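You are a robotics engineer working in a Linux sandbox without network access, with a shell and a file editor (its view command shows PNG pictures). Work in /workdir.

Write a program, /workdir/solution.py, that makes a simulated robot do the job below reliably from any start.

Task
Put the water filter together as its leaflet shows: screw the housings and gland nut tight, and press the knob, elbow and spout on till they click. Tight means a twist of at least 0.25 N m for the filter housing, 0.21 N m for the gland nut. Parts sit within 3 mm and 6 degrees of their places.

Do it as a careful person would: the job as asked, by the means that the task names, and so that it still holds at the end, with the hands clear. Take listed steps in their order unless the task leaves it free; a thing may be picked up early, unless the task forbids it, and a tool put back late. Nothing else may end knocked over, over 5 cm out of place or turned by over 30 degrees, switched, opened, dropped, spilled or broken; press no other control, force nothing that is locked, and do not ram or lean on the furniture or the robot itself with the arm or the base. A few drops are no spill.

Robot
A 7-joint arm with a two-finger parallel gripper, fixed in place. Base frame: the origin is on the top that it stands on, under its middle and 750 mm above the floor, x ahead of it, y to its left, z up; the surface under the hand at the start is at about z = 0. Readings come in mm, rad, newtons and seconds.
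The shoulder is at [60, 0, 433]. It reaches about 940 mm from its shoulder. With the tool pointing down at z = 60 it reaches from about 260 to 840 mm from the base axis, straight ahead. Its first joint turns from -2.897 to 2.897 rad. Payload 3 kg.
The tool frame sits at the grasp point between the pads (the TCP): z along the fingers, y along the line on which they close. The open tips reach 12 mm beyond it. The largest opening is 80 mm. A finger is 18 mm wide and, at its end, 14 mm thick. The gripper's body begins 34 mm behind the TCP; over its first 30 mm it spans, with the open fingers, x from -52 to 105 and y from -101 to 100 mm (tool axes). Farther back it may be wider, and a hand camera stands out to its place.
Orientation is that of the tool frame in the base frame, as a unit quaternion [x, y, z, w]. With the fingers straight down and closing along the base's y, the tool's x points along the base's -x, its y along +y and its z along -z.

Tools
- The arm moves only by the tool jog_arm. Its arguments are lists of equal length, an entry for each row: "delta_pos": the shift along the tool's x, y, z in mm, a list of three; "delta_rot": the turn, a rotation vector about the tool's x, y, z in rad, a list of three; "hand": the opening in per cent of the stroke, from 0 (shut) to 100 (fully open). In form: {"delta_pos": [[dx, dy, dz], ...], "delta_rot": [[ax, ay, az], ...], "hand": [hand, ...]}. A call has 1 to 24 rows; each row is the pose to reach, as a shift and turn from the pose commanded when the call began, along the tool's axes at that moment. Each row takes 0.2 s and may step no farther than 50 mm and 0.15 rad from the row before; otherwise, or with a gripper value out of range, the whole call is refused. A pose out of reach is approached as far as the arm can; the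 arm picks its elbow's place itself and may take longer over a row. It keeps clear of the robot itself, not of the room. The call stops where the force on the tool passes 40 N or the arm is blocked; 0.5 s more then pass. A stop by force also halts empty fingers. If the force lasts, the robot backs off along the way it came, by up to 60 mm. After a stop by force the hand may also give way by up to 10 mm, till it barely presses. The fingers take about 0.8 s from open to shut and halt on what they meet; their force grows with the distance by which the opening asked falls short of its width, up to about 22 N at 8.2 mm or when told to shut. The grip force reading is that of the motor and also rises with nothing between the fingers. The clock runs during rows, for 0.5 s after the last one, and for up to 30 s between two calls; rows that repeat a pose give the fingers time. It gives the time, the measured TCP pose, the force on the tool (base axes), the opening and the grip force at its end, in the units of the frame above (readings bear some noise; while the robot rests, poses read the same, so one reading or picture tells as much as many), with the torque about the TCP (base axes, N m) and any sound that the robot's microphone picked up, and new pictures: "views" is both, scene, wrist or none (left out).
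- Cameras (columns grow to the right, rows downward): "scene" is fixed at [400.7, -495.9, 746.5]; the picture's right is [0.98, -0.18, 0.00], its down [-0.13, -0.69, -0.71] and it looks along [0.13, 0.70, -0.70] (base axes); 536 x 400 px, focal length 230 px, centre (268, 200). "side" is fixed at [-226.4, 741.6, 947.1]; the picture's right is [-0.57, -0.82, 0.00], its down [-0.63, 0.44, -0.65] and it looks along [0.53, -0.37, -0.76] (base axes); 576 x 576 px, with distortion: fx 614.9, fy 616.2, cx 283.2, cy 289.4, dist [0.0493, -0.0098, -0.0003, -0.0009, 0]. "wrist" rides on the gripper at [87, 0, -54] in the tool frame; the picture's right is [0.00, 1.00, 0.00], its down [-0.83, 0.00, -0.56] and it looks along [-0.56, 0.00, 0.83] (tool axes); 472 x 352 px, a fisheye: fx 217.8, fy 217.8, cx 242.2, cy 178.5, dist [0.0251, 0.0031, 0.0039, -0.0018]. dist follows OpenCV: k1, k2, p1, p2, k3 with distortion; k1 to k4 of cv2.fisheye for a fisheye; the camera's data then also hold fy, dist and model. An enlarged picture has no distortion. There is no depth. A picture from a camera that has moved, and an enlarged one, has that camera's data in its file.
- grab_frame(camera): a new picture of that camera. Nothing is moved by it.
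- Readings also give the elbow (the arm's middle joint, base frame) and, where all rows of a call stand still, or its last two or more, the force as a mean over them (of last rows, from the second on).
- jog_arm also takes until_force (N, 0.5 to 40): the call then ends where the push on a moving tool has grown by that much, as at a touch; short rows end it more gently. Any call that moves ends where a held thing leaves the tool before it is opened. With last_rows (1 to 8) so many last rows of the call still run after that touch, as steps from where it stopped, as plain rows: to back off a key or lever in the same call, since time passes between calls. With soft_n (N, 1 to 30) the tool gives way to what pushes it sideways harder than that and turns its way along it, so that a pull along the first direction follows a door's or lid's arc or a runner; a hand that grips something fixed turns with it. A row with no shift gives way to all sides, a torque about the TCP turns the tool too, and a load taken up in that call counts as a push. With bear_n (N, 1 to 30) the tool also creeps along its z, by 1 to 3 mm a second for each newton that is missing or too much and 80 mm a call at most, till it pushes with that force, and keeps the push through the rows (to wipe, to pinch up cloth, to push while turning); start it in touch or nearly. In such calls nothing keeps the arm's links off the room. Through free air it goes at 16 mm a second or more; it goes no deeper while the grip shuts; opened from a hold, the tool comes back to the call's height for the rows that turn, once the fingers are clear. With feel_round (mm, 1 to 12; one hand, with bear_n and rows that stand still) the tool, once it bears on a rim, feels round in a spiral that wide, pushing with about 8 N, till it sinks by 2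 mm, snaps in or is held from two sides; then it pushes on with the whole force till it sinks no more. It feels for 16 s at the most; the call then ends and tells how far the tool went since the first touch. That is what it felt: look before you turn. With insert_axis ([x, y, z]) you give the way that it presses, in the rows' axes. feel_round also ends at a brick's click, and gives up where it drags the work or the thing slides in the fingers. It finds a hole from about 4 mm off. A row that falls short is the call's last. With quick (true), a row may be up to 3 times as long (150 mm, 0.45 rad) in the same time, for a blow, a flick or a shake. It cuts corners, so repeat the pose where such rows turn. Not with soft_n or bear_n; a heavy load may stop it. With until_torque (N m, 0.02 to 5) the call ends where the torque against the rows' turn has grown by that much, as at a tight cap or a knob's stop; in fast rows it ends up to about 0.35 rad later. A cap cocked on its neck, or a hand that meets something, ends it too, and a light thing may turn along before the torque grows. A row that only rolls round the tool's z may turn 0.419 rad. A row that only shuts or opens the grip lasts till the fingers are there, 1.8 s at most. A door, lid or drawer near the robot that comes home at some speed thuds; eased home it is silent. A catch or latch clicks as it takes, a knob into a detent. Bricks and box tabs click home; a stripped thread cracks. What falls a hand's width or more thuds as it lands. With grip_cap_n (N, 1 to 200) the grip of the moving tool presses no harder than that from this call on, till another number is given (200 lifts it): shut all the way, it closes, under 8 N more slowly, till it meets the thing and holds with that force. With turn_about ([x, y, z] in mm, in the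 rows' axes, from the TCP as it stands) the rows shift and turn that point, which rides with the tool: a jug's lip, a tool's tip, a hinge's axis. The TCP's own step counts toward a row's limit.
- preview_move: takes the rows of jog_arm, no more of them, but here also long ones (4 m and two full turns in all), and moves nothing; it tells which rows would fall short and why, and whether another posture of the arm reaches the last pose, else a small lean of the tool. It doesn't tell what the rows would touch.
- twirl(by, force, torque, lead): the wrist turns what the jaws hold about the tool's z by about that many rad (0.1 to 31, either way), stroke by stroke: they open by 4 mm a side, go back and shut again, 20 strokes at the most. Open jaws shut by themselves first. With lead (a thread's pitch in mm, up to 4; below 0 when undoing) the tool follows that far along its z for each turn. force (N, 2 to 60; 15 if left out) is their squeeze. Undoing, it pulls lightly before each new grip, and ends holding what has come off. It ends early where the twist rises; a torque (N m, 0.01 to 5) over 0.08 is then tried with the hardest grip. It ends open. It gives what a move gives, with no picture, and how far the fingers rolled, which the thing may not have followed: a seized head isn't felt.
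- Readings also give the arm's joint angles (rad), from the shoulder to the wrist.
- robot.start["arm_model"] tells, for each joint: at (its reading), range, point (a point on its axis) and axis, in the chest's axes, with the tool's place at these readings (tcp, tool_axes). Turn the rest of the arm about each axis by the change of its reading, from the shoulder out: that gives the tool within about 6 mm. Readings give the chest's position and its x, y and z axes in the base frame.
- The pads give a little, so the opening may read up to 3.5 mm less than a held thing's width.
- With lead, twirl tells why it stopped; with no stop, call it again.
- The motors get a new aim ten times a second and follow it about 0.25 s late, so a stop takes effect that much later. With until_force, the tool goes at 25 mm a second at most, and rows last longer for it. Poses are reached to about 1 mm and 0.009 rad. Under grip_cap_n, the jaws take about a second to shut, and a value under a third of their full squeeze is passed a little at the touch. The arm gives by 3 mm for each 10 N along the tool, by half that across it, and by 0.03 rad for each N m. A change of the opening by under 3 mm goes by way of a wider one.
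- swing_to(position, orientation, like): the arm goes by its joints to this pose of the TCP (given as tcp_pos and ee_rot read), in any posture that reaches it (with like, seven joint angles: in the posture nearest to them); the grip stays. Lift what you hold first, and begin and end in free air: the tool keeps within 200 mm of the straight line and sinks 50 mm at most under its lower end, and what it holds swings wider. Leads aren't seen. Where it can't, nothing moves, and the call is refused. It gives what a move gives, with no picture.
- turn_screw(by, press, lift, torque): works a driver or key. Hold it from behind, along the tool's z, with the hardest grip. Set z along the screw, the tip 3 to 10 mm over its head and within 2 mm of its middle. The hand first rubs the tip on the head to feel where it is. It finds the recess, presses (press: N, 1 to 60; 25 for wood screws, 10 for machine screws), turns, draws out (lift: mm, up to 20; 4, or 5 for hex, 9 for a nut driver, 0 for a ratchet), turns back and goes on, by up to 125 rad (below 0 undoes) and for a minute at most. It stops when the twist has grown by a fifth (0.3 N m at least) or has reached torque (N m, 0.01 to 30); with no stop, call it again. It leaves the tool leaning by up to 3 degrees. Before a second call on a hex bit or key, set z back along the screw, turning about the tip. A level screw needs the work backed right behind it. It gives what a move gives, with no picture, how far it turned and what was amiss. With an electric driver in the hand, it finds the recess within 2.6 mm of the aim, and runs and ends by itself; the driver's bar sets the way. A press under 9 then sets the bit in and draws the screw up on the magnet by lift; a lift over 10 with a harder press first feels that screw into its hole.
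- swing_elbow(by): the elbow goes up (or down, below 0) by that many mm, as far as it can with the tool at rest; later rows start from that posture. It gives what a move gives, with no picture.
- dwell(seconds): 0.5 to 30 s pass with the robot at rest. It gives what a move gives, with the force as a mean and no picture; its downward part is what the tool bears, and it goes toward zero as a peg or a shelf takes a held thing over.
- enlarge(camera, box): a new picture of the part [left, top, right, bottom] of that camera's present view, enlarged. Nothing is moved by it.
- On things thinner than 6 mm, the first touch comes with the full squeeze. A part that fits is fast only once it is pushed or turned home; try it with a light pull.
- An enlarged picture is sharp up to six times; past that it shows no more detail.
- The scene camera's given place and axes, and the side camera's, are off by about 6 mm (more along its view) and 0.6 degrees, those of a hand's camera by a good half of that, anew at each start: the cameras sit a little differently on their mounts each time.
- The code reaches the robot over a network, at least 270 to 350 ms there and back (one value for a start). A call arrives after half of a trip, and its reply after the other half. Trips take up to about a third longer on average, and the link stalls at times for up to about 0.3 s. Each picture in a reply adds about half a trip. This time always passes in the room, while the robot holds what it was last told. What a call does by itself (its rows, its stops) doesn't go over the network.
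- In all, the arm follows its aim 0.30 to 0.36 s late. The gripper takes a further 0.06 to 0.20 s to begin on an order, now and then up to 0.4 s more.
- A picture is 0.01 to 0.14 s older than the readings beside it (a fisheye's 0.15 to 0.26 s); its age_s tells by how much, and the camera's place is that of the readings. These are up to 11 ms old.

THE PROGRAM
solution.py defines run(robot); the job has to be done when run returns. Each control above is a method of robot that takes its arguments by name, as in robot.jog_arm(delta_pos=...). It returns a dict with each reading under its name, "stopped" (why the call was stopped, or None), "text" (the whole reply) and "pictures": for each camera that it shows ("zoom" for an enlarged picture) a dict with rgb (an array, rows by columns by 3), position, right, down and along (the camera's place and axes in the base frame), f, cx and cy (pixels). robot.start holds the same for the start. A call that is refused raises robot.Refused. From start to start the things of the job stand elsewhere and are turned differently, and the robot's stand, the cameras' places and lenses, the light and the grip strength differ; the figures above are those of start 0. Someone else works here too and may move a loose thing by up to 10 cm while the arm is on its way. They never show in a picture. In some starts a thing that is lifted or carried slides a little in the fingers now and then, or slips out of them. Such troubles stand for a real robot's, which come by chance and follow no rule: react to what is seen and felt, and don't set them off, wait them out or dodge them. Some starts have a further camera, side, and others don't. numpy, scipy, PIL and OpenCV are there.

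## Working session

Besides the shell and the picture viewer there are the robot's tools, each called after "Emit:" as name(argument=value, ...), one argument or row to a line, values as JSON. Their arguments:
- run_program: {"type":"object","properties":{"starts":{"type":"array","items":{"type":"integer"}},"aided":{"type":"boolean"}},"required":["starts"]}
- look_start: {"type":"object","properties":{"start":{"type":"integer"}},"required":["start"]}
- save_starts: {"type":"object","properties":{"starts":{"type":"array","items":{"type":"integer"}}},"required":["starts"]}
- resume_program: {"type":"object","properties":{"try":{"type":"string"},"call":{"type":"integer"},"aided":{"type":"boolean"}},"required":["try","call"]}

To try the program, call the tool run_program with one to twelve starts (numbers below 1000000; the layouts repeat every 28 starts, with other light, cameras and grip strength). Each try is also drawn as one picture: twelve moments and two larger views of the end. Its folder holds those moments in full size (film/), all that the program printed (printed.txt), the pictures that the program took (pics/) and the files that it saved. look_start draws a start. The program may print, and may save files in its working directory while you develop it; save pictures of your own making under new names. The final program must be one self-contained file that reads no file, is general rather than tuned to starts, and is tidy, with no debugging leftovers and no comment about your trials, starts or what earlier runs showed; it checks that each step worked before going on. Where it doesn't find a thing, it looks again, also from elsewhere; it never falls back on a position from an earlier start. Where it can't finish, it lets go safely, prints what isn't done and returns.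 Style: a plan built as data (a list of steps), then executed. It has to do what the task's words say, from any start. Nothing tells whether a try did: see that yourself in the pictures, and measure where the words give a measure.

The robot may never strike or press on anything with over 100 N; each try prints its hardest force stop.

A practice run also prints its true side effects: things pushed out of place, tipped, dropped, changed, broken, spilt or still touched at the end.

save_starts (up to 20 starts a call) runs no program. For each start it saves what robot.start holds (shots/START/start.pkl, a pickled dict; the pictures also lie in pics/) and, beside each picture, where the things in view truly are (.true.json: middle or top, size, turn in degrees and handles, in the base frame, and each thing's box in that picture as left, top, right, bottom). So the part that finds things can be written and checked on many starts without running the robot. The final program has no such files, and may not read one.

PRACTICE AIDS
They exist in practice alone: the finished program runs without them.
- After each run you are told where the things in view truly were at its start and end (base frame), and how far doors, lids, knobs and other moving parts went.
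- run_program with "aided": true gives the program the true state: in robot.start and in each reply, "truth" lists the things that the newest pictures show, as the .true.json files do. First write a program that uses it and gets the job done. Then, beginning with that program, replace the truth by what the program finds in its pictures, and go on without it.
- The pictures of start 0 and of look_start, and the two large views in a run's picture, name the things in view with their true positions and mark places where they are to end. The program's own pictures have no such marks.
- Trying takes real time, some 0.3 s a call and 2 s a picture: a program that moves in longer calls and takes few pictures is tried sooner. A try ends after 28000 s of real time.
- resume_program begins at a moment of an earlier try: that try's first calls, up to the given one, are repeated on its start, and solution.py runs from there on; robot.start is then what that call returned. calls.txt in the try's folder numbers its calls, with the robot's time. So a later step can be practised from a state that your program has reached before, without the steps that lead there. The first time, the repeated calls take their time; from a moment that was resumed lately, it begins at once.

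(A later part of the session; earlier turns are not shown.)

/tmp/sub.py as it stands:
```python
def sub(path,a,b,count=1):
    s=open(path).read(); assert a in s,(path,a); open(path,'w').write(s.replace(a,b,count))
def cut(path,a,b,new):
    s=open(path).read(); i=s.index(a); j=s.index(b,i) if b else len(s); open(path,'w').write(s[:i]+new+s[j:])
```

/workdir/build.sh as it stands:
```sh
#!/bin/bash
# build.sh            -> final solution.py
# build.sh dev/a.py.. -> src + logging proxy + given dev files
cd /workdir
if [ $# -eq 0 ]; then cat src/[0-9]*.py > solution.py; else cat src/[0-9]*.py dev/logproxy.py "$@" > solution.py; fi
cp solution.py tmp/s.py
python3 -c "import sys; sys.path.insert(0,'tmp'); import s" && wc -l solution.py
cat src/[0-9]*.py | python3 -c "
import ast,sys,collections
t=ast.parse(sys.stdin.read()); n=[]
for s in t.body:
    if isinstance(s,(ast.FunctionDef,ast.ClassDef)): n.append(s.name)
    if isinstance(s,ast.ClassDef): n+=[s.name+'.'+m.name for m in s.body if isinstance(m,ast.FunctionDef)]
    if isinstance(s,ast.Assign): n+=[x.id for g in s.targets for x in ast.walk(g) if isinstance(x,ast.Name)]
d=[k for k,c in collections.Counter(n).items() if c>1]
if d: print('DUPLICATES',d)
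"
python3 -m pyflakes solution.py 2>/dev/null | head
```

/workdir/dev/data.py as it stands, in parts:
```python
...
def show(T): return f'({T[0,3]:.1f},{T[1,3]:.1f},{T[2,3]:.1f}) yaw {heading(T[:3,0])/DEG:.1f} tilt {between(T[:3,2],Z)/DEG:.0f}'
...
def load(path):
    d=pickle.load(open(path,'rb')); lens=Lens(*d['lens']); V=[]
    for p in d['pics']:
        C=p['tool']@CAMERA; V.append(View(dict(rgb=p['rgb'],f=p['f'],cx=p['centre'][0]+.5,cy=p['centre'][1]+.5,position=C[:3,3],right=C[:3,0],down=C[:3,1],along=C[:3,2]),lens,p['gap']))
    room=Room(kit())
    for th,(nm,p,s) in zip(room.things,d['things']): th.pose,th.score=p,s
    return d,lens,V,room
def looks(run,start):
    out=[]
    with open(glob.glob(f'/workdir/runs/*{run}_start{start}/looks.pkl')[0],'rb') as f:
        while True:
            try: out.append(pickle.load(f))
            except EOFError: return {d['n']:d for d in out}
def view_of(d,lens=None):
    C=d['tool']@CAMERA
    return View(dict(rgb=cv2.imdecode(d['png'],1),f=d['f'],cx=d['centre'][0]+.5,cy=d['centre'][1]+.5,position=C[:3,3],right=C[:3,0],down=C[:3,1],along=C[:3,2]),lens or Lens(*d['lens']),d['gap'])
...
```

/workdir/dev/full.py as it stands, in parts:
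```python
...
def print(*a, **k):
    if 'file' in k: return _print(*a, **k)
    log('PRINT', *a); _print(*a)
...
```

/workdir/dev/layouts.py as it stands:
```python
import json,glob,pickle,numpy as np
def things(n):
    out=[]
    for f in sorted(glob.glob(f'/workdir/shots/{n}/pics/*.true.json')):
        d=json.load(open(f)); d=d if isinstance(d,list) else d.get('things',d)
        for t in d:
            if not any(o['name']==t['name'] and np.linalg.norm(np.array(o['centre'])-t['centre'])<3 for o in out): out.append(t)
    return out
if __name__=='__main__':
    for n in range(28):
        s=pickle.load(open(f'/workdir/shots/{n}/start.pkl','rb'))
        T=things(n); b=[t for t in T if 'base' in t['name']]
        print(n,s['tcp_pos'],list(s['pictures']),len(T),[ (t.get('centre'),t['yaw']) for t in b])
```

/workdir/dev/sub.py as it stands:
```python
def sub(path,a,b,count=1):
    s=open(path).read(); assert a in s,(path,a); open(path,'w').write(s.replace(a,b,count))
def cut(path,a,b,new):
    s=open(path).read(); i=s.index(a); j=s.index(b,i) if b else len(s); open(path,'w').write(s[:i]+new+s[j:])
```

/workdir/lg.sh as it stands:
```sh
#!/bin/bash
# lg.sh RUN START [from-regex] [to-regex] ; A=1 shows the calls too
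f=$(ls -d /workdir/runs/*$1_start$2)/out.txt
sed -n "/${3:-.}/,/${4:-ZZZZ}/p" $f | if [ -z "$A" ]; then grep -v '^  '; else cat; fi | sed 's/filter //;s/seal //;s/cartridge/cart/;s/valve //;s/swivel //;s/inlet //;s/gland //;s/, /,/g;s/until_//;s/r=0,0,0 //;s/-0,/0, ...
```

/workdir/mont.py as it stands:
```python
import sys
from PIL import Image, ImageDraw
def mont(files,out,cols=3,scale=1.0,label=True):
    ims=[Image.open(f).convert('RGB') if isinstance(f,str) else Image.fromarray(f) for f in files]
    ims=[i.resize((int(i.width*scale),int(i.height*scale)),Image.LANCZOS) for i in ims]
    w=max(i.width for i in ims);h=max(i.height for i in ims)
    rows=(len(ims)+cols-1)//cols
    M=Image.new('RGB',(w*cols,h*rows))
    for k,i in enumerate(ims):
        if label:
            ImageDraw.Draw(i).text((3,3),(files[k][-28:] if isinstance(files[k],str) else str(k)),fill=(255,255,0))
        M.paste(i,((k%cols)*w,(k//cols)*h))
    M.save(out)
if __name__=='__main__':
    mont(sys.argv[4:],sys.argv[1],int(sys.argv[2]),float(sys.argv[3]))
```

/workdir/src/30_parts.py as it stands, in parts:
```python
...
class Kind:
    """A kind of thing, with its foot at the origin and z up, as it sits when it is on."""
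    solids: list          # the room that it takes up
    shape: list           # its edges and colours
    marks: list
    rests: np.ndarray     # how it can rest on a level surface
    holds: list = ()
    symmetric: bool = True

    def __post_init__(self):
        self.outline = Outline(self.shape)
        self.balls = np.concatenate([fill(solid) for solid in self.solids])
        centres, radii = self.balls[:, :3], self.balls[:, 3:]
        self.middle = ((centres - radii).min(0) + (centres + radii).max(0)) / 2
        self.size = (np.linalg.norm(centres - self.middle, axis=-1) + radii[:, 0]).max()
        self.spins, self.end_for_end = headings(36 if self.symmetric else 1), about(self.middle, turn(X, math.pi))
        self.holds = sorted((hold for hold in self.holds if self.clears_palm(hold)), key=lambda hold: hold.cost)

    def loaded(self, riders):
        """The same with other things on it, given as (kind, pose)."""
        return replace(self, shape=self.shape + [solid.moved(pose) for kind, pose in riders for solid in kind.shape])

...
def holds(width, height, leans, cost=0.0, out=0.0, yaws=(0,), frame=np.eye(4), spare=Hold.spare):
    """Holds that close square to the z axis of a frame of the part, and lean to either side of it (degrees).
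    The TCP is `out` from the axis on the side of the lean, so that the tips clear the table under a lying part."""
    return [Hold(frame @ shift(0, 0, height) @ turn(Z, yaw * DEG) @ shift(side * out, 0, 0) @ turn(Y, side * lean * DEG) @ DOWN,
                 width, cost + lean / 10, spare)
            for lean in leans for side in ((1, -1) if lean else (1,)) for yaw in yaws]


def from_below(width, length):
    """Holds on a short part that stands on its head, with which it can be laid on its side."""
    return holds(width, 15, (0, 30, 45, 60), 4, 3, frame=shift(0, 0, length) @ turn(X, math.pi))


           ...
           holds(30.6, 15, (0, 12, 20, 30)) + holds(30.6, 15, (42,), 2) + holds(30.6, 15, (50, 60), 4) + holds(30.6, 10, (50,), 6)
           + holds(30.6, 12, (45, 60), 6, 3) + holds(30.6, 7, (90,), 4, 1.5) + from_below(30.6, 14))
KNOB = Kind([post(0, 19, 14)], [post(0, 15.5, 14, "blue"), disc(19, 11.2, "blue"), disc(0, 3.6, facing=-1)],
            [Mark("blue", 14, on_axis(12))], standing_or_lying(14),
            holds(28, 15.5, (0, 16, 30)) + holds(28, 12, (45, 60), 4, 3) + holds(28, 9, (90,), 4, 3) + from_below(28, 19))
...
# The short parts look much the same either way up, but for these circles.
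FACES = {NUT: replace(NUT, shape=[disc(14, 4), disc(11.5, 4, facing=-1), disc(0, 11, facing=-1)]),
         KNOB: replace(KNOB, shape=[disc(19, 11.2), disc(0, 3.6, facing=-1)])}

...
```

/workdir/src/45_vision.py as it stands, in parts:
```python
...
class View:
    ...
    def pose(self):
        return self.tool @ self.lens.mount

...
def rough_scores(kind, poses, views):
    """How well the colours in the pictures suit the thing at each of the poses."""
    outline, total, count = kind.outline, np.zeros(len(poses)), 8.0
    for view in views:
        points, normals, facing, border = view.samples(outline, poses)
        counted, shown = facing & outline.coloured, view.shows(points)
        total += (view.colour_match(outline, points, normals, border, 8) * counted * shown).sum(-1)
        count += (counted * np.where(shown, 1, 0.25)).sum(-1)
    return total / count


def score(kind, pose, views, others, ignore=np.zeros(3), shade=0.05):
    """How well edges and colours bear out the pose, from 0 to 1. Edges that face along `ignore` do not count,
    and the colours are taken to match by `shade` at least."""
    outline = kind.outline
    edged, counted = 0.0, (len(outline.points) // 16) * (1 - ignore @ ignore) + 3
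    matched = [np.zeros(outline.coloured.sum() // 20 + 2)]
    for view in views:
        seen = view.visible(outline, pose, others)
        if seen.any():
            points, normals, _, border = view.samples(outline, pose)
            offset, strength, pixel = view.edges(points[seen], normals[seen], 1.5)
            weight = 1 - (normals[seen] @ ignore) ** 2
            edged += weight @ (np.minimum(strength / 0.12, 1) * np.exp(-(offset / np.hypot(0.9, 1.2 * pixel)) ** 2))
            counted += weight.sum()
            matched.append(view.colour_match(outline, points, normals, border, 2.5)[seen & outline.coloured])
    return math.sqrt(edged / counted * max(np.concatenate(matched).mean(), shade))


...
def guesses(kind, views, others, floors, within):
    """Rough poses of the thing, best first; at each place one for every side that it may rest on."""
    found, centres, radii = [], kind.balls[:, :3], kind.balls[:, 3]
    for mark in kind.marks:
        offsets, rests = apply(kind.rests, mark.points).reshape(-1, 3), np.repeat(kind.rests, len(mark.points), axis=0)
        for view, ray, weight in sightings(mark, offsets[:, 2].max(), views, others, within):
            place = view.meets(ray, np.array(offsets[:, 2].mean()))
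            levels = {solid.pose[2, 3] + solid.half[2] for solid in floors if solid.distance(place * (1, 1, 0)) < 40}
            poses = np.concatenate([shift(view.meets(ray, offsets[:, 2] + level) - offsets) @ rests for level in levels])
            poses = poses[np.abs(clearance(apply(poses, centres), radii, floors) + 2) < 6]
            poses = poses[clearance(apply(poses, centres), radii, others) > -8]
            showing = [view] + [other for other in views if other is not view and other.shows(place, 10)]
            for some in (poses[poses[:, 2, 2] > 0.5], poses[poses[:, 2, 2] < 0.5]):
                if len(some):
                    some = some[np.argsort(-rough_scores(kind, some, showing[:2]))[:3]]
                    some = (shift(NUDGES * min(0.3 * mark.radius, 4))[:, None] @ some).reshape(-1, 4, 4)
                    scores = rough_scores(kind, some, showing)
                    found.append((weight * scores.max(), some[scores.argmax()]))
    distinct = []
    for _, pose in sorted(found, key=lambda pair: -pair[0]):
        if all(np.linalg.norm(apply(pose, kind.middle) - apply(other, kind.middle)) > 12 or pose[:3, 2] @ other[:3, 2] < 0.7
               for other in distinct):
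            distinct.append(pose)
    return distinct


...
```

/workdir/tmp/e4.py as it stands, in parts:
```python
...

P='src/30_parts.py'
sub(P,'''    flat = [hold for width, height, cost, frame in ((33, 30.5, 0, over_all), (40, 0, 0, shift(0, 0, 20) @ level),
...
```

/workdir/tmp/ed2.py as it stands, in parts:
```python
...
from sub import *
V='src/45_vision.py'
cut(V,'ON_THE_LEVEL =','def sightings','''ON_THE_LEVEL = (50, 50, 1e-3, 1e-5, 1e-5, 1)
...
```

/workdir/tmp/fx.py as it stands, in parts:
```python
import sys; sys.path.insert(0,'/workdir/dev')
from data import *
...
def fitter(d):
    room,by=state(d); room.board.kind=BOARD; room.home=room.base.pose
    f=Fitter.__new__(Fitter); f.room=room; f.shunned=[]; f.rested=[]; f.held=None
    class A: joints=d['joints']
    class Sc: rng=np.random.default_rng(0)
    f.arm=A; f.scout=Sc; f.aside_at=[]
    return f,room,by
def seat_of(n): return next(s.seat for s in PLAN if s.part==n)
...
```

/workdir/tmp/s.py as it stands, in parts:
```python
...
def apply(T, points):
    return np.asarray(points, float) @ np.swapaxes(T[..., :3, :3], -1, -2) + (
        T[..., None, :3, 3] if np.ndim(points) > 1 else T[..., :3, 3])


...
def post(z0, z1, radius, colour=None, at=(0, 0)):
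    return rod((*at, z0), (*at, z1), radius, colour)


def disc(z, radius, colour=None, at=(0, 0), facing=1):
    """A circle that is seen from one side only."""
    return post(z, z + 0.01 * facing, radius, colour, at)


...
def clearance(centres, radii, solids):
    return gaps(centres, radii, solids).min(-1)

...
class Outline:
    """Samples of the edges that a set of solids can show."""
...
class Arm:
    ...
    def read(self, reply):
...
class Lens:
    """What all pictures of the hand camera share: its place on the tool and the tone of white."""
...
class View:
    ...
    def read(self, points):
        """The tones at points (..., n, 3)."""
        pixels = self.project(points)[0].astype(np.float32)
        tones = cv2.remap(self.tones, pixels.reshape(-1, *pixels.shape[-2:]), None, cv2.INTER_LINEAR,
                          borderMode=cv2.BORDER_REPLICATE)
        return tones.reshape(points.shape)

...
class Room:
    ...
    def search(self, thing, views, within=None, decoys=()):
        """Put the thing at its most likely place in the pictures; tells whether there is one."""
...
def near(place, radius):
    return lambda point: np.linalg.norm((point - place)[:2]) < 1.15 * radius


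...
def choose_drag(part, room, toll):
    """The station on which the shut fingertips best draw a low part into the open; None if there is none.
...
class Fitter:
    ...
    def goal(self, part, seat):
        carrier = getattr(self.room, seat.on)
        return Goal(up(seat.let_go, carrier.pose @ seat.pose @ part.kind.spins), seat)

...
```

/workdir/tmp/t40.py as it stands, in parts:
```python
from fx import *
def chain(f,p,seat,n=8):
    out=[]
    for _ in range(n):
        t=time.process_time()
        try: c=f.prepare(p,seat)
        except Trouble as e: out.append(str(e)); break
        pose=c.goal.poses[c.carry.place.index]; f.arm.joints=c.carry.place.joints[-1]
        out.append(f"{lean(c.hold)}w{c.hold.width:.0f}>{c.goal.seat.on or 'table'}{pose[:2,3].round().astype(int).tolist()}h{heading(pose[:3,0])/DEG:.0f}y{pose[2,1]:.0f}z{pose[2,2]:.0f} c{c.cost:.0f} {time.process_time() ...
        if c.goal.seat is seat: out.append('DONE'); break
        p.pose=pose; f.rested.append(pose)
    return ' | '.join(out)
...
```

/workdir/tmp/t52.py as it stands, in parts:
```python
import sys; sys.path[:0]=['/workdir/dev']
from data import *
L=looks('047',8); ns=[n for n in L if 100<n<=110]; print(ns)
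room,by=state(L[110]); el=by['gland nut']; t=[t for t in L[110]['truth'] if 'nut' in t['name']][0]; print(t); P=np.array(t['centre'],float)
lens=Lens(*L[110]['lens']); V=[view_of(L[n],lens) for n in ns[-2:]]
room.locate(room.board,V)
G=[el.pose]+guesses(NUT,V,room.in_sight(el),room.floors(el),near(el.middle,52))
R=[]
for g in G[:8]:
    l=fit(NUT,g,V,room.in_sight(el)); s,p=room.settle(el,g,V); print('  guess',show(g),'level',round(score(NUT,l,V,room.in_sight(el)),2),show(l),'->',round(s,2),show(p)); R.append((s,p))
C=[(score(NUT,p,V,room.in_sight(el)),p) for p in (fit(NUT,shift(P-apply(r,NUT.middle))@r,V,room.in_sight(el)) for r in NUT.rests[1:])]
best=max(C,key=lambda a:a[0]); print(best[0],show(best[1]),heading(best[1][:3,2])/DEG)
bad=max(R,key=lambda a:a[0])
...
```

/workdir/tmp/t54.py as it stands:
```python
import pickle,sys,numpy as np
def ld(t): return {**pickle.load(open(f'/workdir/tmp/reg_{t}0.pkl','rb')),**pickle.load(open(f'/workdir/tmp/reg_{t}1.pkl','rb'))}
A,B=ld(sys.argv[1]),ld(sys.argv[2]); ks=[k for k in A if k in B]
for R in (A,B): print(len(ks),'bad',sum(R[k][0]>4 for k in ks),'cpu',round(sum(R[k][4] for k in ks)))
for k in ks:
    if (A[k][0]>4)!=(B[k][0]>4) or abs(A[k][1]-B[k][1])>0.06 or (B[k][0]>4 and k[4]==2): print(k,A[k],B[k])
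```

```bash
cd /workdir && python3 - <<'E'
import sys; sys.path.insert(0,'dev')
from sub import sub
sub('src/45_vision.py',"""            poses = poses[clearance(apply(poses, centres), radii, others) > -8]
""","")
sub('src/45_vision.py',"""            for some in (poses[poses[:, 2, 2] > 0.5], poses[poses[:, 2, 2] < 0.5]):
""","""            free = clearance(apply(poses, centres), radii, others) > -8
            for some in (poses[poses[:, 2, 2] > 0.5], poses[(poses[:, 2, 2] < 0.5) & free]):
""")
sub('src/45_vision.py',"outline, total, count = kind.outline, np.zeros(len(poses)), 8.0","outline, total, count = kind.outline_at(poses[0]), np.zeros(len(poses)), 8.0")
sub('src/45_vision.py',"""    outline = kind.outline
    edged, counted""","""    outline = kind.outline_at(pose)
    edged, counted""")
sub('src/30_parts.py',"""    symmetric: bool = True

    def __post_init__(self):
        self.outline = Outline(self.shape)
""","""    symmetric: bool = True
    on_its_side: list = None      # its edges and colours when it lies, where it mirrors other things then

    def __post_init__(self):
        self.outline = Outline(self.shape)
        self.side_outline = Outline(self.on_its_side) if self.on_its_side else self.outline
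""")
sub('src/30_parts.py',"""    def loaded(self, riders):""","""    def outline_at(self, pose):
        return self.side_outline if abs(pose[2, 2]) < 0.4 else self.outline

    def loaded(self, riders):""")
sub('src/30_parts.py',"""holds(30.6, 7, (90,), 4, 1.5) + from_below(30.6, 14))""","""holds(30.6, 7, (90,), 4, 1.5) + from_below(30.6, 14),
           on_its_side=[post(0, 14, 15.3, "chrome")])""")
sub('src/30_parts.py',"disc(0, 11, facing=-1)]),\n         KNOB","disc(0, 11, facing=-1)], on_its_side=None),\n         KNOB")
E
./build.sh; python3 tmp/t52.py; sed -i 's/100<n<=110/110<n<=116/;s/L\[110\]/L[116]/g;s/a.png/b.png/' tmp/t52.py; sed -i 's/^G=\[el.pose\]+guesses(NUT,V,room.in_sight(el),room.floors(el),near(el.middle,52))/G=guesses(NUT,V,room.in_sight(el),room.floors(el),near(P,100))/' tmp/t52.py; python3 tmp/t52.py
```

```text
2091 solution.py
[107, 110]
{'name': 'gland nut', 'centre': [132.0, -342.0, 37.0], 'size': [31.0, 31.0, 14.0], 'yaw': -126.0, 'tilt': 90, 'foot_top_z': [18.0, 55.0]}
  guess (119.7,-346.1,36.5) yaw 99.0 tilt 90 level 0.54 (119.8,-346.8,36.5) yaw -37.0 tilt 90 -> 0.54 (119.8,-346.8,36.5) yaw -37.0 tilt 90
  guess (126.6,-340.2,36.5) yaw 72.0 tilt 90 level 0.69 (126.8,-337.6,36.5) yaw 53.3 tilt 90 -> 0.69 (126.8,-337.6,36.5) yaw 53.3 tilt 90
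  guess (131.6,-342.2,21.0) yaw 0.0 tilt 0 level 0.31 (132.3,-340.9,21.0) yaw 0.0 tilt 0 -> 0.51 (129.6,-333.8,30.7) yaw 11.2 tilt 54
  guess (138.5,-345.5,36.5) yaw -126.0 tilt 90 level 0.69 (138.0,-345.9,36.5) yaw -126.8 tilt 90 -> 0.69 (138.0,-345.9,36.5) yaw -126.8 tilt 90
0.6870834770461468 (127.0,-337.4,37.0) yaw 53.2 tilt 90 -36.80379627856306
[113, 116]
{'name': 'gland nut', 'centre': [132.0, -342.0, 37.0], 'size': [31.0, 31.0, 14.0], 'yaw': -126.0, 'tilt': 90, 'foot_top_z': [18.0, 55.0]}
  guess (101.3,-442.9,15.5) yaw 180.0 tilt 90 level 0.34 (105.5,-440.1,15.5) yaw -179.6 tilt 90 -> 0.34 (105.5,-440.1,15.5) yaw -179.6 tilt 90
  guess (136.5,-345.1,36.5) yaw -144.0 tilt 90 level 0.52 (139.1,-345.9,36.5) yaw -129.3 tilt 90 -> 0.52 (139.1,-345.9,36.5) yaw -129.3 tilt 90
  guess (127.8,-337.7,36.5) yaw 54.0 tilt 90 level 0.55 (126.9,-337.3,36.5) yaw 50.9 tilt 90 -> 0.55 (126.9,-337.3,36.5) yaw 50.9 tilt 90
  guess (110.2,-429.5,0.0) yaw 0.0 tilt 0 level 0.24 (110.1,-425.6,-0.0) yaw 0.0 tilt 0 -> 0.24 (110.1,-425.6,-0.0) yaw 0.0 tilt 0
  guess (131.5,-344.2,21.0) yaw 0.0 tilt 0 level 0.31 (130.7,-341.3,21.0) yaw 0.0 tilt 0 -> 0.47 (132.9,-344.9,27.9) yaw 5.4 tilt 33
  guess (191.9,-378.5,25.5) yaw 0.0 tilt 90 level 0.32 (191.4,-377.4,25.5) yaw 3.4 tilt 90 -> 0.32 (191.4,-377.4,25.5) yaw 3.4 tilt 90
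  guess (158.4,-395.4,10.0) yaw 0.0 tilt 0 level 0.23 (159.5,-394.7,10.0) yaw 0.0 tilt 0 -> 0.23 (159.5,-394.7,10.0) yaw 0.0 tilt 0
  guess (190.9,-387.8,10.0) yaw 0.0 tilt 0 level 0.22 (191.0,-392.8,10.0) yaw 0.0 tilt 0 -> 0.22 (191.0,-392.8,10.0) yaw 0.0 tilt 0
0.5503708307259713 (126.9,-337.4,37.0) yaw 50.9 tilt 90 -39.08917326268889
```

```bash
cd /workdir && (time (OMP_NUM_THREADS=1 python3 tmp/t53.py new 0 2 elbow,nut,knob & OMP_NUM_THREADS=1 python3 tmp/t53.py new 1 2 elbow,nut,knob; wait)) 2>&1 | tail -3; python3 tmp/t54.py old new
```

```text
real	2m14.633s
user	4m9.293s
sys	0m0.845s
245 bad 32 cpu 206
245 bad 21 cpu 224
('046', '30', 495, 'gland nut', 2) (11.0, 0.64, 180, 72, 1.6) (10.1, 0.52, 180, 85, 1.5)
('046', '38', 684, 'inlet elbow', 2) (8.9, 0.51, 3, 50, 0.6) (8.9, 0.51, 3, 50, 0.6)
('046', '47', 691, 'inlet elbow', 2) (171.5, 0.0, 1, None, 0.6) (171.5, 0.0, 1, None, 0.6)
('047', '30', 518, 'inlet elbow', 2) (171.5, 0.0, 90, None, 0.0) (0.4, 0.73, 90, 90, 0.4)
('047', '38', 730, 'inlet elbow', 2) (171.5, 0.0, 90, None, 0.0) (0.7, 0.74, 90, 90, 0.4)
('047', '38', 757, 'inlet elbow', 2) (171.5, 0.0, 1, None, 0.5) (171.5, 0.0, 1, None, 0.3)
('047', '42', 581, 'inlet elbow', 2) (171.5, 0.0, 90, None, 0.0) (1.0, 0.76, 90, 90, 0.2)
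('047', '42', 608, 'inlet elbow', 2) (9.9, 0.5, 2, 55, 0.3) (9.9, 0.5, 2, 55, 0.6)
('047', '42', 651, 'inlet elbow', 2) (171.5, 0.0, 90, None, 0.1) (1.5, 0.7, 90, 90, 0.4)
('047', '42', 978, 'inlet elbow', 20) (464.2, 0.45, 90, 90, 1.2) (0.5, 0.69, 90, 90, 1.2)
('047', '52', 618, 'inlet elbow', 2) (171.5, 0.0, 90, None, 0.0) (1.4, 0.76, 90, 93, 0.4)
('047', '52', 645, 'inlet elbow', 2) (171.5, 0.0, 0, None, 0.6) (171.5, 0.0, 0, None, 0.4)
('047', '52', 705, 'inlet elbow', 2) (171.5, 0.0, 0, None, 0.3) (171.5, 0.0, 0, None, 0.3)
('047', '79', 535, 'inlet elbow', 2) (171.5, 0.0, 90, None, 0.0) (1.0, 0.74, 90, 90, 0.4)
('047', '79', 565, 'inlet elbow', 2) (171.5, 0.0, 1, None, 0.3) (171.5, 0.0, 1, None, 0.4)
('047', '79', 591, 'inlet elbow', 2) (171.5, 0.0, 2, None, 0.1) (8.5, 0.45, 2, 40, 0.5)
('046', '33', 812, 'inlet elbow', 2) (171.5, 0.0, 0, None, 0.4) (171.5, 0.0, 0, None, 0.5)
('046', '37', 715, 'inlet elbow', 2) (171.5, 0.0, 0, None, 0.1) (171.5, 0.0, 0, None, 0.2)
('046', '40', 576, 'inlet elbow', 2) (171.5, 0.0, 0, None, 0.3) (171.5, 0.0, 0, None, 0.3)
('047', '141', 575, 'inlet elbow', 2) (171.5, 0.0, 90, None, 0.1) (0.5, 0.74, 90, 90, 0.5)
('047', '60', 572, 'inlet elbow', 2) (171.5, 0.0, 90, None, 0.3) (0.4, 0.73, 90, 91, 0.7)
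('047', '60', 600, 'inlet elbow', 2) (171.5, 0.0, 1, None, 0.4) (171.5, 0.0, 1, None, 0.5)
('047', '8', 110, 'gland nut', 2) (4.4, 0.61, 90, 126, 1.6) (0.8, 0.69, 90, 90, 1.6)
('047', '8', 116, 'gland nut', 2) (6.6, 0.48, 90, 111, 3.1) (0.6, 0.55, 90, 90, 3.0)
```

```bash
cd /workdir && python3 - <<'E'
import pickle
R={**pickle.load(open('/workdir/tmp/reg_new0.pkl','rb')),**pickle.load(open('/workdir/tmp/reg_new1.pkl','rb'))}
for k,v in R.items():
    if v[2]==180 or (v[0]>4 and k[4]>2): print(k,v)
E
sed -i 's/110<n<=116/485<n<=495/;s/L\[116\]/L[495]/g;s/b.png/a.png/;s/looks(.047.,8)/looks("046",30)/;s/for r in NUT.rests\[1:\]/for r in [NUT.end_for_end]/;s/^room.locate(room.board,V)//' tmp/t52.py; python3 tmp/t52.py
```

```text
('046', '30', 495, 'gland nut', 2) (10.1, 0.52, 180, 85, 1.5)
('046', '30', 501, 'gland nut', 2) (1.0, 0.82, 180, 178, 1.9)
('046', '30', 508, 'gland nut', 2) (1.2, 0.75, 180, 178, 0.9)
('046', '30', 589, 'gland nut', 2) (1.0, 0.76, 180, 180, 0.9)
('046', '30', 667, 'gland nut', 2) (1.0, 0.75, 180, 180, 1.0)
('047', '42', 683, 'inlet elbow', 20) (463.8, 0.46, 90, 90, 1.3)
('047', '42', 743, 'inlet elbow', 22) (505.3, 0.46, 90, 90, 1.6)
('047', '42', 815, 'inlet elbow', 20) (639.6, 0.47, 90, 90, 1.2)
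('047', '42', 871, 'inlet elbow', 22) (733.6, 0.47, 90, 90, 1.6)
('047', '42', 1038, 'inlet elbow', 22) (505.4, 0.46, 90, 90, 1.6)
('046', '44', 645, 'valve knob', 2) (1.1, 0.82, 180, 177, 0.7)
('046', '44', 652, 'valve knob', 2) (0.9, 0.83, 180, 180, 0.9)
('046', '44', 733, 'valve knob', 2) (0.4, 0.8, 180, 180, 0.9)
('046', '44', 814, 'valve knob', 2) (0.6, 0.81, 180, 180, 0.9)
('046', '52', 56, 'valve knob', 20) (171.5, 0.0, 0, None, 1.5)
('047', '60', 57, 'inlet elbow', 20) (5.2, 0.6, 86, 90, 1.3)
('047', '8', 154, 'gland nut', 20) (979.9, 0.54, 90, 0, 1.4)
[488, 491, 495]
{'name': 'gland nut', 'centre': [-81.0, -225.0, 7.0], 'size': [31.0, 31.0, 14.0], 'yaw': -91.0, 'tilt': 180, 'foot_top_z': [0.0, 14.0]}
  guess (-56.8,-284.6,0.0) yaw 0.0 tilt 0 level 0.19 (-55.8,-284.8,0.0) yaw 0.0 tilt 0 -> 0.19 (-55.8,-284.8,0.0) yaw 0.0 tilt 0
  guess (-59.5,-293.0,15.5) yaw 162.0 tilt 90 level 0.19 (-58.7,-293.8,15.5) yaw 157.8 tilt 90 -> 0.2 (-56.0,-295.9,17.1) yaw 155.4 tilt 92
  guess (-75.9,-235.6,15.5) yaw -144.0 tilt 90 level 0.43 (-74.4,-234.6,15.5) yaw -146.3 tilt 90 -> 0.43 (-74.4,-234.6,15.5) yaw -146.3 tilt 90
  guess (-56.3,-279.7,15.5) yaw -18.0 tilt 90 level 0.19 (-57.5,-280.1,15.5) yaw -19.9 tilt 90 -> 0.19 (-57.5,-280.1,15.5) yaw -19.9 tilt 90
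  guess (-89.2,-216.4,0.0) yaw 0.0 tilt 0 level 0.48 (-88.2,-218.8,0.0) yaw 0.0 tilt 0 -> 0.48 (-88.2,-218.8,0.0) yaw 0.0 tilt 0
  guess (-78.1,-226.9,15.5) yaw 162.0 tilt 90 level 0.44 (-81.0,-228.0,15.5) yaw 177.2 tilt 90 -> 0.5 (-80.7,-228.6,17.9) yaw 175.8 tilt 93
  guess (-73.6,-213.3,0.0) yaw 0.0 tilt 0 level 0.46 (-74.1,-214.9,0.0) yaw 0.0 tilt 0 -> 0.46 (-74.1,-214.9,0.0) yaw 0.0 tilt 0
0.7584319647933683 (-80.2,-225.9,14.0) yaw -0.0 tilt 180 -147.30514079583716
```

```bash
cd /workdir && cat tmp/fx.py tmp/t40.py; cat > tmp/t56.py <<'E'
import sys; sys.path[:0]=['/workdir/dev','/workdir/tmp']
from data import *
from fx import *
src=open('/workdir/tmp/t40.py').read()
exec(src[src.index('def chain'):src.index('\nif ') if '\nif ' in src else None])
L=looks('047',42); f,room,by=fitter(L[651]); el=by['inlet elbow']
lens=Lens(*L[651]['lens']); V=[view_of(L[n],lens) for n in (648,651)]
print(room.search(el,V,near(el.middle,200)),show(el.pose))
chain(f,el,seat_of(el))
E
python3 tmp/t56.py
```

```text
import sys; sys.path.insert(0,'/workdir/dev')
from data import *
def lean(h): return round(math.degrees(math.acos(np.clip(-h.tool[2,2],-1,1))))
def fitter(d):
    room,by=state(d); room.board.kind=BOARD; room.home=room.base.pose
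    f=Fitter.__new__(Fitter); f.room=room; f.shunned=[]; f.rested=[]; f.held=None
    class A: joints=d['joints']
    class Sc: rng=np.random.default_rng(0)
    f.arm=A; f.scout=Sc; f.aside_at=[]
    return f,room,by
def seat_of(n): return next(s.seat for s in PLAN if s.part==n)
def places(goal,p,solids): return [f'{lean(h)}w{h.width}:{pl[0].cost:.0f}' for h in p.kind.holds for pl in [workable(goal.poses@h.tool,goal.rise,solids,h.opening,goal.extra)] if pl]
from fx import *
def chain(f,p,seat,n=8):
    out=[]
    for _ in range(n):
        t=time.process_time()
        try: c=f.prepare(p,seat)
        except Trouble as e: out.append(str(e)); break
        pose=c.goal.poses[c.carry.place.index]; f.arm.joints=c.carry.place.joints[-1]
        out.append(f"{lean(c.hold)}w{c.hold.width:.0f}>{c.goal.seat.on or 'table'}{pose[:2,3].round().astype(int).tolist()}h{heading(pose[:3,0])/DEG:.0f}y{pose[2,1]:.0f}z{pose[2,2]:.0f} c{c.cost:.0f} {time.process_time()-t:.0f}s")
        if c.goal.seat is seat: out.append('DONE'); break
        p.pose=pose; f.rested.append(pose)
    return ' | '.join(out)
if __name__=='__main__':
  for a in sys.argv[1:]:
    st,k=map(int,a.split(':'))
    L=looks('046',st); ks=[k for k in sorted(L) if L[k]['step']=='inlet elbow' and not L[k]['held']]; d=L[ks[k]]
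    f,room,by=fitter(d); p=by['inlet elbow']
    print(a,show(p.pose),chain(f,p,seat_of(p.name)),flush=True)
True (418.4,145.1,8.0) yaw -89.7 tilt 90Traceback (most recent call last):
  File "/workdir/tmp/t56.py", line 9, in <module>
    chain(f,el,seat_of(el))
               ~~~~~~~^^^^
  File "/workdir/tmp/fx.py", line 11, in seat_of
    def seat_of(n): return next(s.seat for s in PLAN if s.part==n)
                           ~~~~^^^^^^^^^^^^^^^^^^^^^^^^^^^^^^^^^^^
StopIteration
```

```bash
cd /workdir && python3 - <<'E'
import sys; sys.path.insert(0,'dev')
from sub import sub
sub('tmp/t40.py',"        pose=c.goal.poses","        if not c: out.append('NONE drag '+str(bool(choose_drag(p,f.room,f.toll)))); break\n        pose=c.goal.poses")
E
cat > tmp/t56.py <<'E'
import sys; sys.path[:0]=['/workdir/dev','/workdir/tmp']
from t40 import *
L=looks('047',42); f,room,by=fitter(L[651]); el=by['inlet elbow']
lens=Lens(*L[651]['lens']); V=[view_of(L[n],lens) for n in (648,651)]
print(room.search(el,V,near(el.middle,200)),show(el.pose))
print(chain(f,el,seat_of(el.name)))
E
python3 tmp/t56.py; for s in 52 79 60 141 38; do echo == $s; ./lg.sh 047 $s "STEP inlet" "STEP swivel" | grep -E "^(PREP|PRINT|DRAW)" | cut -c1-150; done
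```

```text
True (418.4,145.1,8.0) yaw -89.7 tilt 90
90w10>table[433, 290]h-30y-1z-0 c182 17s | 65w33>base[263, 221]h90y0z1 c33 16s | DONE
== 52
PREP elbow at (247.0,-563.8,8.0 y18 t90.0) err [-0.3,0.8,-0.0] tilt 90 cost 182 lean 90 w10.0 to table cpu 18
PREP elbow at (200.8,-500.6,29.0 y49 t90.0) err [-0.7,0.9,0.0] tilt 90 cost 37 lean 35 w33 to board cpu 12
PREP elbow at (365.6,-350.6,10.0 y148 t0.0) err [-0.6,-0.0,-0.0] tilt 0 cost 15 lean 35 w16 to base cpu 1
PRINT elbow: the inlet elbow slipped out of the fingers
PREP elbow at (297.5,193.7,8.0 y149 t90.0) err [-0.4,0.2,-0.0] tilt 90 cost 41 lean 45 w33 to board cpu 11
PREP elbow at (365.6,-350.8,10.0 y14 t0.0) err [-1.2,0.2,-0.0] tilt 0 cost 14 lean 35 w16 to base cpu 2
== 79
PREP elbow at (-25.5,-411.0,18.0 y-38 t90.0) err [-0.6,0.7,0.0] tilt 90 cost 78 lean 90 w40 to table cpu 7
PREP elbow at (-95.3,-424.9,29.0 y19 t90.0) err [-0.7,0.8,0.0] tilt 90 cost 57 lean 35 w33 to board cpu 11
PREP elbow at (121.2,-420.4,10.0 y-163 t0.0) err [-1.0,0.2,0.0] tilt 1 cost 27 lean 0 w16 to board cpu 10
PREP elbow at (120.8,-418.6,10.0 y91 t0.0) err [-0.3,0.9,0.0] tilt 2 cost 17 lean 25 w16 to base cpu 1
== 60
PREP elbow at (94.4,-492.0,16.9 y-57 t86.3) err [-0.5,0.2,0.3] tilt 87 cost 202 lean 86 w15.0 to table cpu 15
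PREP elbow at (-78.9,-376.1,29.3 y-89 t90.5) err [0.2,-0.4,0.0] tilt 90 cost 40 lean 65 w33 to board cpu 13
PREP elbow at (153.1,-364.7,10.0 y56 t0.0) err [-0.1,0.4,0.0] tilt 1 cost 13 lean 25 w16 to base cpu 0
== 141
PREP elbow at (729.5,151.1,16.5 y-77 t103.0) err [0.2,-0.3,0.0] tilt 104 cost 188 lean 91 w16.0 to table cpu 19
PREP elbow at (687.3,189.2,29.0 y-129 t88.6) err [0.5,0.1,0.2] tilt 90 cost 32 lean 65 w33 to base cpu 11
== 38
PREP elbow at (-83.6,-513.2,8.0 y10 t89.9) err [-0.5,-0.2,-0.4] tilt 90 cost 62 lean 90 w40 to table cpu 7
PREP elbow at (-91.8,-409.6,29.0 y36 t90.0) err [-0.6,-0.4,-0.0] tilt 90 cost 38 lean 35 w33 to board cpu 12
PREP elbow at (115.9,-426.2,10.0 y116 t0.0) err [-0.8,-0.5,0.0] tilt 1 cost 15 lean 25 w16 to base cpu 1
```

```bash
cd /workdir && ls runs/047_start44 runs/047_start44/pics | head -20; sed -n '236,240p' runs/047_start44/calls.txt | cut -c1-300; cat src/10_geometry.py src/20_kinematics.py
```

```text
runs/047_start44:
calls.txt
film
film.png
looks.pkl
out.txt
pics
printed.txt
solution.py

runs/047_start44/pics:
000_scene.json
000_scene.png
000_side.json
000_side.png
000_wrist.json
000_wrist.png
005_zoom.json
005_zoom.png
006_zoom.json
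236 561.1 s jog_arm
237 565.8 s jog_arm
238 567.3 s jog_arm
239 570.3 s jog_arm
240 570.8 s enlarge
"""Assemble the water filter as its leaflet shows.

Lengths are in mm and angles in rad. Poses are 4x4 matrices in the robot's base frame.
The hand camera finds the filter base, is calibrated on it, and then finds every part by
fitting the part's outline to the picture. Grips and arm postures are chosen against a
model of the room, and each part is checked by feel and by sight once it is on.
"""
import heapq
import math
from contextlib import suppress
from dataclasses import dataclass, field, replace

import cv2
import numpy as np
from scipy.spatial.transform import Rotation

X, Y, Z = np.eye(3)
DEG = math.pi / 180


class Trouble(Exception):
    """An action did not work; the step may be tried again."""


# ---------------------------------------------------------------- poses and solids

def unit(v):
    v = np.asarray(v, float)
    return v / (np.linalg.norm(v, axis=-1, keepdims=True) + 1e-12)


def shift(*v):
    """A translation, given as x, y, z or as an array of vectors."""
    v = np.asarray(v[0] if len(v) == 1 else v, float)
    T = np.tile(np.eye(4), v.shape[:-1] + (1, 1))
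    T[..., :3, 3] = v
    return T


def turn(axis, angle=1.0):
    """A rotation about an axis; either may be an array of them."""
    v = np.asarray(axis, float) * np.asarray(angle, float)[..., None]
    T = shift(np.zeros(v.shape))
    T[..., :3, :3] = Rotation.from_rotvec(v.reshape(-1, 3)).as_matrix().reshape(v.shape + (3,))
    return T


def inverse(T):
    out = shift(-np.einsum("...ji,...j->...i", T[..., :3, :3], T[..., :3, 3]))
    out[..., :3, :3] = np.swapaxes(T[..., :3, :3], -1, -2)
    return out


def apply(T, points):
    return np.asarray(points, float) @ np.swapaxes(T[..., :3, :3], -1, -2) + (
        T[..., None, :3, 3] if np.ndim(points) > 1 else T[..., :3, 3])


def rotvec(T):
    return Rotation.from_matrix(T[..., :3, :3]).as_rotvec()


def heading(v):
    return math.atan2(v[1], v[0])


def wrap(angle):
    return (angle + math.pi) % math.tau - math.pi


def between(u, v):
    return math.acos(np.clip(unit(u) @ unit(v), -1, 1))


def aligning(u, v):
    """The smallest rotation that takes direction u to direction v."""
    axis = np.cross(u, v)
    if np.linalg.norm(axis) < 1e-9:
        axis = np.cross(u, X if abs(unit(u)[0]) < 0.9 else Y)
    return turn(unit(axis), between(u, v))


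def up(height, pose):
    return shift(np.multiply.outer(height, Z)) @ pose


def about(point, rotation):
    return shift(point) @ rotation @ shift(-np.asarray(point, float))


def blend(A, B, shares):
    """Poses on the straight way from A to B."""
    shares = np.asarray(shares, float)
    T = A @ turn(rotvec(inverse(A) @ B), shares)
    T[..., :3, 3] = A[:3, 3] + shares[..., None] * (B[:3, 3] - A[:3, 3])
    return T


def apart(A, B, lever=100.0):
    """How far poses are from one another, a turn counting as at the end of a lever."""
    step = inverse(A) @ B
    return np.hypot(np.linalg.norm(step[..., :3, 3], axis=-1), lever * np.linalg.norm(rotvec(step), axis=-1))


@dataclass
class Solid:
    """A box, or a cylinder along its z, given by the pose of its middle and its half sizes."""
    pose: np.ndarray
    half: np.ndarray
    round: bool = False
    colour: str = None
    rims: bool = True
    bevel: float = 0.0

    def moved(self, T):
        return replace(self, pose=T @ self.pose)

    def distance(self, points):
        local = np.abs((points - self.pose[:3, 3]) @ self.pose[:3, :3])
        if self.round:
            a, b = np.hypot(local[..., 0], local[..., 1]) - self.half[0], local[..., 2] - self.half[2]
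            return np.hypot(np.maximum(a, 0), np.maximum(b, 0)) + np.minimum(np.maximum(a, b), 0)
        a, b, c = np.moveaxis(local - self.half, -1, 0)
        outside = np.sqrt(np.maximum(a, 0) ** 2 + np.maximum(b, 0) ** 2 + np.maximum(c, 0) ** 2)
        return outside + np.minimum(np.maximum(np.maximum(a, b), c), 0)

    def blocks(self, points, eye, shrink):
        p = (points - self.pose[:3, 3]) @ self.pose[:3, :3]
        d = (eye - points) @ self.pose[:3, :3] + 1e-9
        half = np.maximum(self.half - shrink - 0.3 * self.bevel, 1e-3)
        t0, t1 = (-half - p) / d, (half - p) / d
        enter, leave = np.minimum(t0, t1).max(-1), np.maximum(t0, t1).min(-1)
        if self.round:
            a, b = (d[..., :2] ** 2).sum(-1), (p[..., :2] * d[..., :2]).sum(-1)
            root = np.sqrt(np.maximum(b * b - a * ((p[..., :2] ** 2).sum(-1) - half[0] ** 2), 0))
            enter, leave = np.maximum(enter, (-b - root) / a), np.minimum(leave, (root - b) / a)
        return np.maximum(enter, 0) < np.minimum(leave, 1)


def box(x, y, z, colour=None, bevel=0.0):
    low, high = np.array([x, y, z], float).T
    return Solid(shift((low + high) / 2), (high - low) / 2, False, colour, bevel=bevel)


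def rod(a, b, radius, colour=None, rims=True):
    a, b = np.array(a, float), np.array(b, float)
    half = np.array([radius, radius, np.linalg.norm(b - a) / 2])
    return Solid(shift((a + b) / 2) @ aligning(Z, b - a), half, True, colour, rims)


def post(z0, z1, radius, colour=None, at=(0, 0)):
    return rod((*at, z0), (*at, z1), radius, colour)


def disc(z, radius, colour=None, at=(0, 0), facing=1):
    """A circle that is seen from one side only."""
    return post(z, z + 0.01 * facing, radius, colour, at)


def hidden(points, eye, solids, shrink=0.3):
    """Whether any of the solids stands between each point and the eye."""
    found = np.zeros(points.shape[:-1], bool)
    for solid in solids:
        if solid.half[2] > 0.1:
            found |= solid.blocks(points, eye, shrink)
    return found


def gaps(centres, radii, solids, enough=50.0):
    """The gaps (n, solids) between sets of spheres (n, k, 3) and the solids, counted up to `enough`."""
    found = np.full((len(centres), len(solids) + 1), enough)
    middle = centres.mean(1)
    spread = (np.linalg.norm(centres - middle[:, None], axis=-1) + radii).max(-1) + enough
    for k, solid in enumerate(solids):
        near = solid.distance(middle) < spread
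        if near.any():
            found[near, k] = np.minimum((solid.distance(centres[near]) - radii).min(-1), enough)
    return found


def clearance(centres, radii, solids):
    return gaps(centres, radii, solids).min(-1)

# ---------------------------------------------------------------- the robot's shape and joints

SHOULDER = np.array([60.0, 0.0, 433.0])
LINKS = [(0, 0, 0), (0, 0, -1), (0, 316, 1), (82.5, 0, 1), (-82.5, 384, -1), (0, 0, 1), (88, 0, 1)]
LOW = np.array([-2.862, -1.728, -2.862, 0.105, -2.862, -0.576, -3.648])
HIGH = np.array([2.862, 1.728, 2.862, 3.037, 2.862, 3.124, 2.077])
WRIST_TO_TCP = 207.0
STROKE = 80.0
DOWN = turn(Y, math.pi)
CAMERA = shift(87, 0, -53.6) @ turn(Y, -34.17 * DEG) @ turn(Z, math.pi / 2)

STAND = [box((-200, 146), (-136, 211), (70, 100)), post(0, 70, 95), post(100, 1300, 30, at=(-160, 168)),
         post(100, 200, 72, at=(60, 0)), box((-95, 60), (-70, 70), (100, 185)), post(200, 433, 60, at=(60, 0))]
ROUND_PLATE = box((-207, 153), (-143, 218), (63, 107))      # where the controller lets no finger go
KEEP_OFF = 25.0       # the room that the controller keeps between the hand and the robot's own column

ARM_BALLS = np.array([  # link, centre in the link's frame, radius
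    (1, 0, -75, 0, 58), (1, 0, -30, 0, 60), (1, 0, -35, -70, 56),
    (2, 0, 0, 30, 60), (2, 0, 0, 75, 58), (2, 0, -65, 35, 56), (2, 0, -120, 0, 58), (2, 0, -170, 0, 58),
    (3, 0, 0, -60, 56), (3, 0, 0, -105, 58), (3, 82, 60, 0, 54), (3, 82, 20, 0, 55), (3, 40, 25, -35, 55),
    (4, 0, 0, 20, 55), (4, 0, 0, 60, 54), (4, -82, 100, 0, 57), (4, -82, 60, 0, 55), (4, -40, 35, 25, 55),
    (5, 0, 30, 0, 50), (5, 0, 78, 0, 50), (5, 0, 0, -225, 57), (5, 0, 45, -180, 46), (5, 0, 72, -135, 35),
    (5, 0, 85, -95, 33), (5, 0, 92, -55, 35),
    (6, 0, 0, 5, 50), (6, 88, 35, 0, 46), (6, 88, 0, 0, 46), (6, 88, -22, 0, 45), (6, 45, 10, 5, 47)], float)
ARM_LINK = ARM_BALLS[:, 0].astype(int)

HAND_BALLS = np.array(
    [(0, y, -54, 20) for y in np.linspace(-81, 81, 9)]
    + [(0, y, z, 24) for y in np.linspace(-76, 78, 7) for z in (-72, -90)]
    + [(x, y, -40, 6) for y in np.linspace(-92, 92, 13) for x in (-14, 14)]
    + [(-41, y, z, 12) for y in (-4, 4) for z in (-58, -70)]
    + [(-50, y, z, 3) for y in (-13, 13) for z in (-49, -64, -79)]
    + [(93, 0, -66, 15), (42, 0, -89, 9), (57, 0, -83, 9), (72, 0, -76, 9)]
    + [(x, y, z, 2) for x, z in ((76, -62), (97, -51), (109, -70), (91, -81)) for y in (-11, 11)]
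    + [(0, 0, -138, 46), (-14, -64, -131, 24), (14, -64, -131, 24), (0, 90, -115, 15)]
    + [(33 * math.cos(a), 33 * math.sin(a), -121, 12) for a in np.arange(8) * math.tau / 8], float)
FINGER_BALLS = np.array(
    [(x, y, z, 2) for x in (-7, 7) for y in (2, 12) for z in (-4, 9.7)] + [(0, 7, 3, 7), (0, 2, 9.7, 2), (0, 12, 9.7, 2)]
    + [(x, 12.5, -15, 6.5) for x in (-4, 4)] + [(x, 18, -28, 7.5) for x in (-4, 4)], float)


def hand_balls(gap):
    """Spheres (x, y, z, radius) that fill the hand, in the tool frame, at this opening."""
    finger = FINGER_BALLS + (0, gap / 2, 0, 0)
    return np.concatenate([HAND_BALLS, finger, finger * (1, -1, 1, 1)])


def hand_solids(gap):
    """What of the hand can stand in its camera's way, in the tool frame."""
    finger = [box((-10, 10), (gap / 2, gap / 2 + 15), (-10, 12.5)), box((-12, 12), (gap / 2 + 3, gap / 2 + 26), (-36, -8))]
    return [box((-24, 24), (-102, 102), (-100, -33))] + finger + [solid.moved(turn(Z, math.pi)) for solid in finger]


def spin(angle):
    c, s = np.cos(angle), np.sin(angle)
    R = np.zeros(np.shape(angle) + (3, 3))
    R[..., 0, 0], R[..., 0, 1], R[..., 1, 0], R[..., 1, 1], R[..., 2, 2] = c, -s, s, c, 1
    return R


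def link_frames(q):
    """Poses of the seven links and of the tool, for joint readings (..., 7)."""
    angles = np.asarray(q, float) * (1, 1, 1, -1, 1, -1, 1) + (0, 0, 0, 0, 0, math.pi, 0)
    T, frames = shift(SHOULDER), []
    for i, (a, d, quarter) in enumerate(LINKS):
        joint = shift(np.zeros(angles.shape[:-1] + (3,)) + (a, 0, d))
        joint[..., :3, :3] = spin(angles[..., i])
        T = T @ LINK_TWIST[quarter] @ joint
        frames.append(T)
    return np.stack(frames + [T @ FLANGE], -3)


LINK_TWIST = {quarter: turn(X, quarter * math.pi / 2) for quarter in (-1, 0, 1)}
FLANGE = shift(0, 0, WRIST_TO_TCP) @ turn(Z, math.pi)


def postures(T, count=48):
    """All joint settings that reach the tool poses T (n, 4, 4), and the index of the pose for each."""
    q7 = np.linspace(LOW[6] + 0.06, HIGH[6] - 0.06, count) + np.zeros((len(T), 1))
    tip = LINK_TWIST[1][:3, :3]
    R7 = (T[:, :3, :3] * (-1, -1, 1))[:, None]
    R6 = R7 @ spin(-q7) @ tip.T
    wrist = T[:, None, :3, 3] - WRIST_TO_TCP * R7[..., 2] - 88 * R6[..., 0]
    back = np.einsum("...ji,...j->...i", R6, SHOULDER - wrist)
    upper, fore = math.hypot(316, 82.5), math.hypot(384, 82.5)
    cos4 = (upper ** 2 + fore ** 2 - (back ** 2).sum(-1)) / (2 * upper * fore)
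    q4 = math.pi + math.atan2(82.5, 316) + math.atan2(82.5, 384) - np.arccos(np.clip(cos4, -1, 1))
    vx = 82.5 - 82.5 * np.cos(q4) + 316 * np.sin(q4)
    vy = -384 - 82.5 * np.sin(q4) - 316 * np.cos(q4)
    sin5 = back[..., 2] / vx
    solvable = (np.abs(cos4) < 1) & (np.abs(sin5) < 1)
    index = np.nonzero(solvable)[0]
    R6, back, q4, q7, vx, vy, sin5 = (a[solvable] for a in (R6, back, q4, q7, vx, vy, sin5))
    found = []
    for q5 in (np.arcsin(sin5), wrap(math.pi - np.arcsin(sin5))):
        bend = np.arctan2(vy, vx * np.cos(q5)) - np.arctan2(back[:, 1], back[:, 0])
        R3 = R6 @ spin(-bend) @ tip.T @ spin(-q5) @ tip @ spin(q4) @ tip.T
        q1, q2 = np.arctan2(R3[:, 1, 2], R3[:, 0, 2]), np.arccos(np.clip(R3[:, 2, 2], -1, 1))
        q3, q6 = np.arctan2(R3[:, 2, 1], -R3[:, 2, 0]), wrap(math.pi - bend - 1.3) + 1.3
        found.append(np.stack([q1, q2, q3, q4, q5, q6, q7], -1))
        found.append(np.stack([wrap(q1 + math.pi), -q2, wrap(q3 + math.pi), q4, q5, q6, q7], -1))
    q, index = np.concatenate(found), np.tile(index, 4)
    allowed = (joint_room(q) > 0) & (np.abs(q[:, 2]) < 1.8)
    return q[allowed], index[allowed]


def joint_room(q):
    return np.minimum(q - LOW, HIGH - q).min(-1)


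def follow(q, target):
    """The least change of the joints q (n, 7) that takes the tool to a nearby pose; NaN if none does."""
    q, lost = np.nan_to_num(q), np.isnan(q).any(-1)
    for _ in range(4):
        frames = link_frames(q)
        tool, axes = frames[:, 7], frames[:, :7, :3, 2] * np.array([1, 1, 1, -1, 1, -1, 1])[:, None]
        J = np.concatenate([np.cross(axes, tool[:, None, :3, 3] - frames[:, :7, :3, 3]) / 300, axes], -1)
        twist = np.cross(tool[:, :3, :3], target[..., :3, :3], axis=-2).sum(-1) / 2
        error = np.concatenate([(target[..., :3, 3] - tool[:, :3, 3]) / 300, twist], -1)
        q += (J @ np.linalg.solve(np.swapaxes(J, 1, 2) @ J + 1e-4 * np.eye(6), error[..., None]))[..., 0]
    q[lost | (np.abs(error).max(-1) > 0.003)] = np.nan
    return q


def arm_gaps(q, solids, balls):
    """For joints q (n, 7): the arm's gaps to the solids, and the gap of arm and hand to the robot itself."""
    frames = link_frames(q)
    links = frames[:, ARM_LINK - 1]
    centres = np.einsum("nkij,kj->nki", links[..., :3, :3], ARM_BALLS[:, 1:4]) + links[..., :3, 3]
    radii = ARM_BALLS[:, 4]
    moving, near, far = ARM_LINK >= 3, ARM_LINK <= 2, ARM_LINK >= 5
    outer = np.concatenate([centres[:, far], apply(frames[:, 7], balls[:, :3])], 1)
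    outer_radii = np.concatenate([radii[far], balls[:, 3]])
    shunned = outer_radii + KEEP_OFF * np.repeat((0.3, 0.9), (far.sum(), len(balls)))
    own = np.minimum(clearance(centres[:, moving], radii[moving], STAND),
                     clearance(outer, outer_radii, STAND[2:]) - KEEP_OFF)
    for k in np.flatnonzero(near):
        own = np.minimum(own, (np.linalg.norm(outer - centres[:, k, None], axis=-1) - shunned - radii[k]).min(-1))
    return gaps(centres[:, moving], radii[moving], solids), own
```

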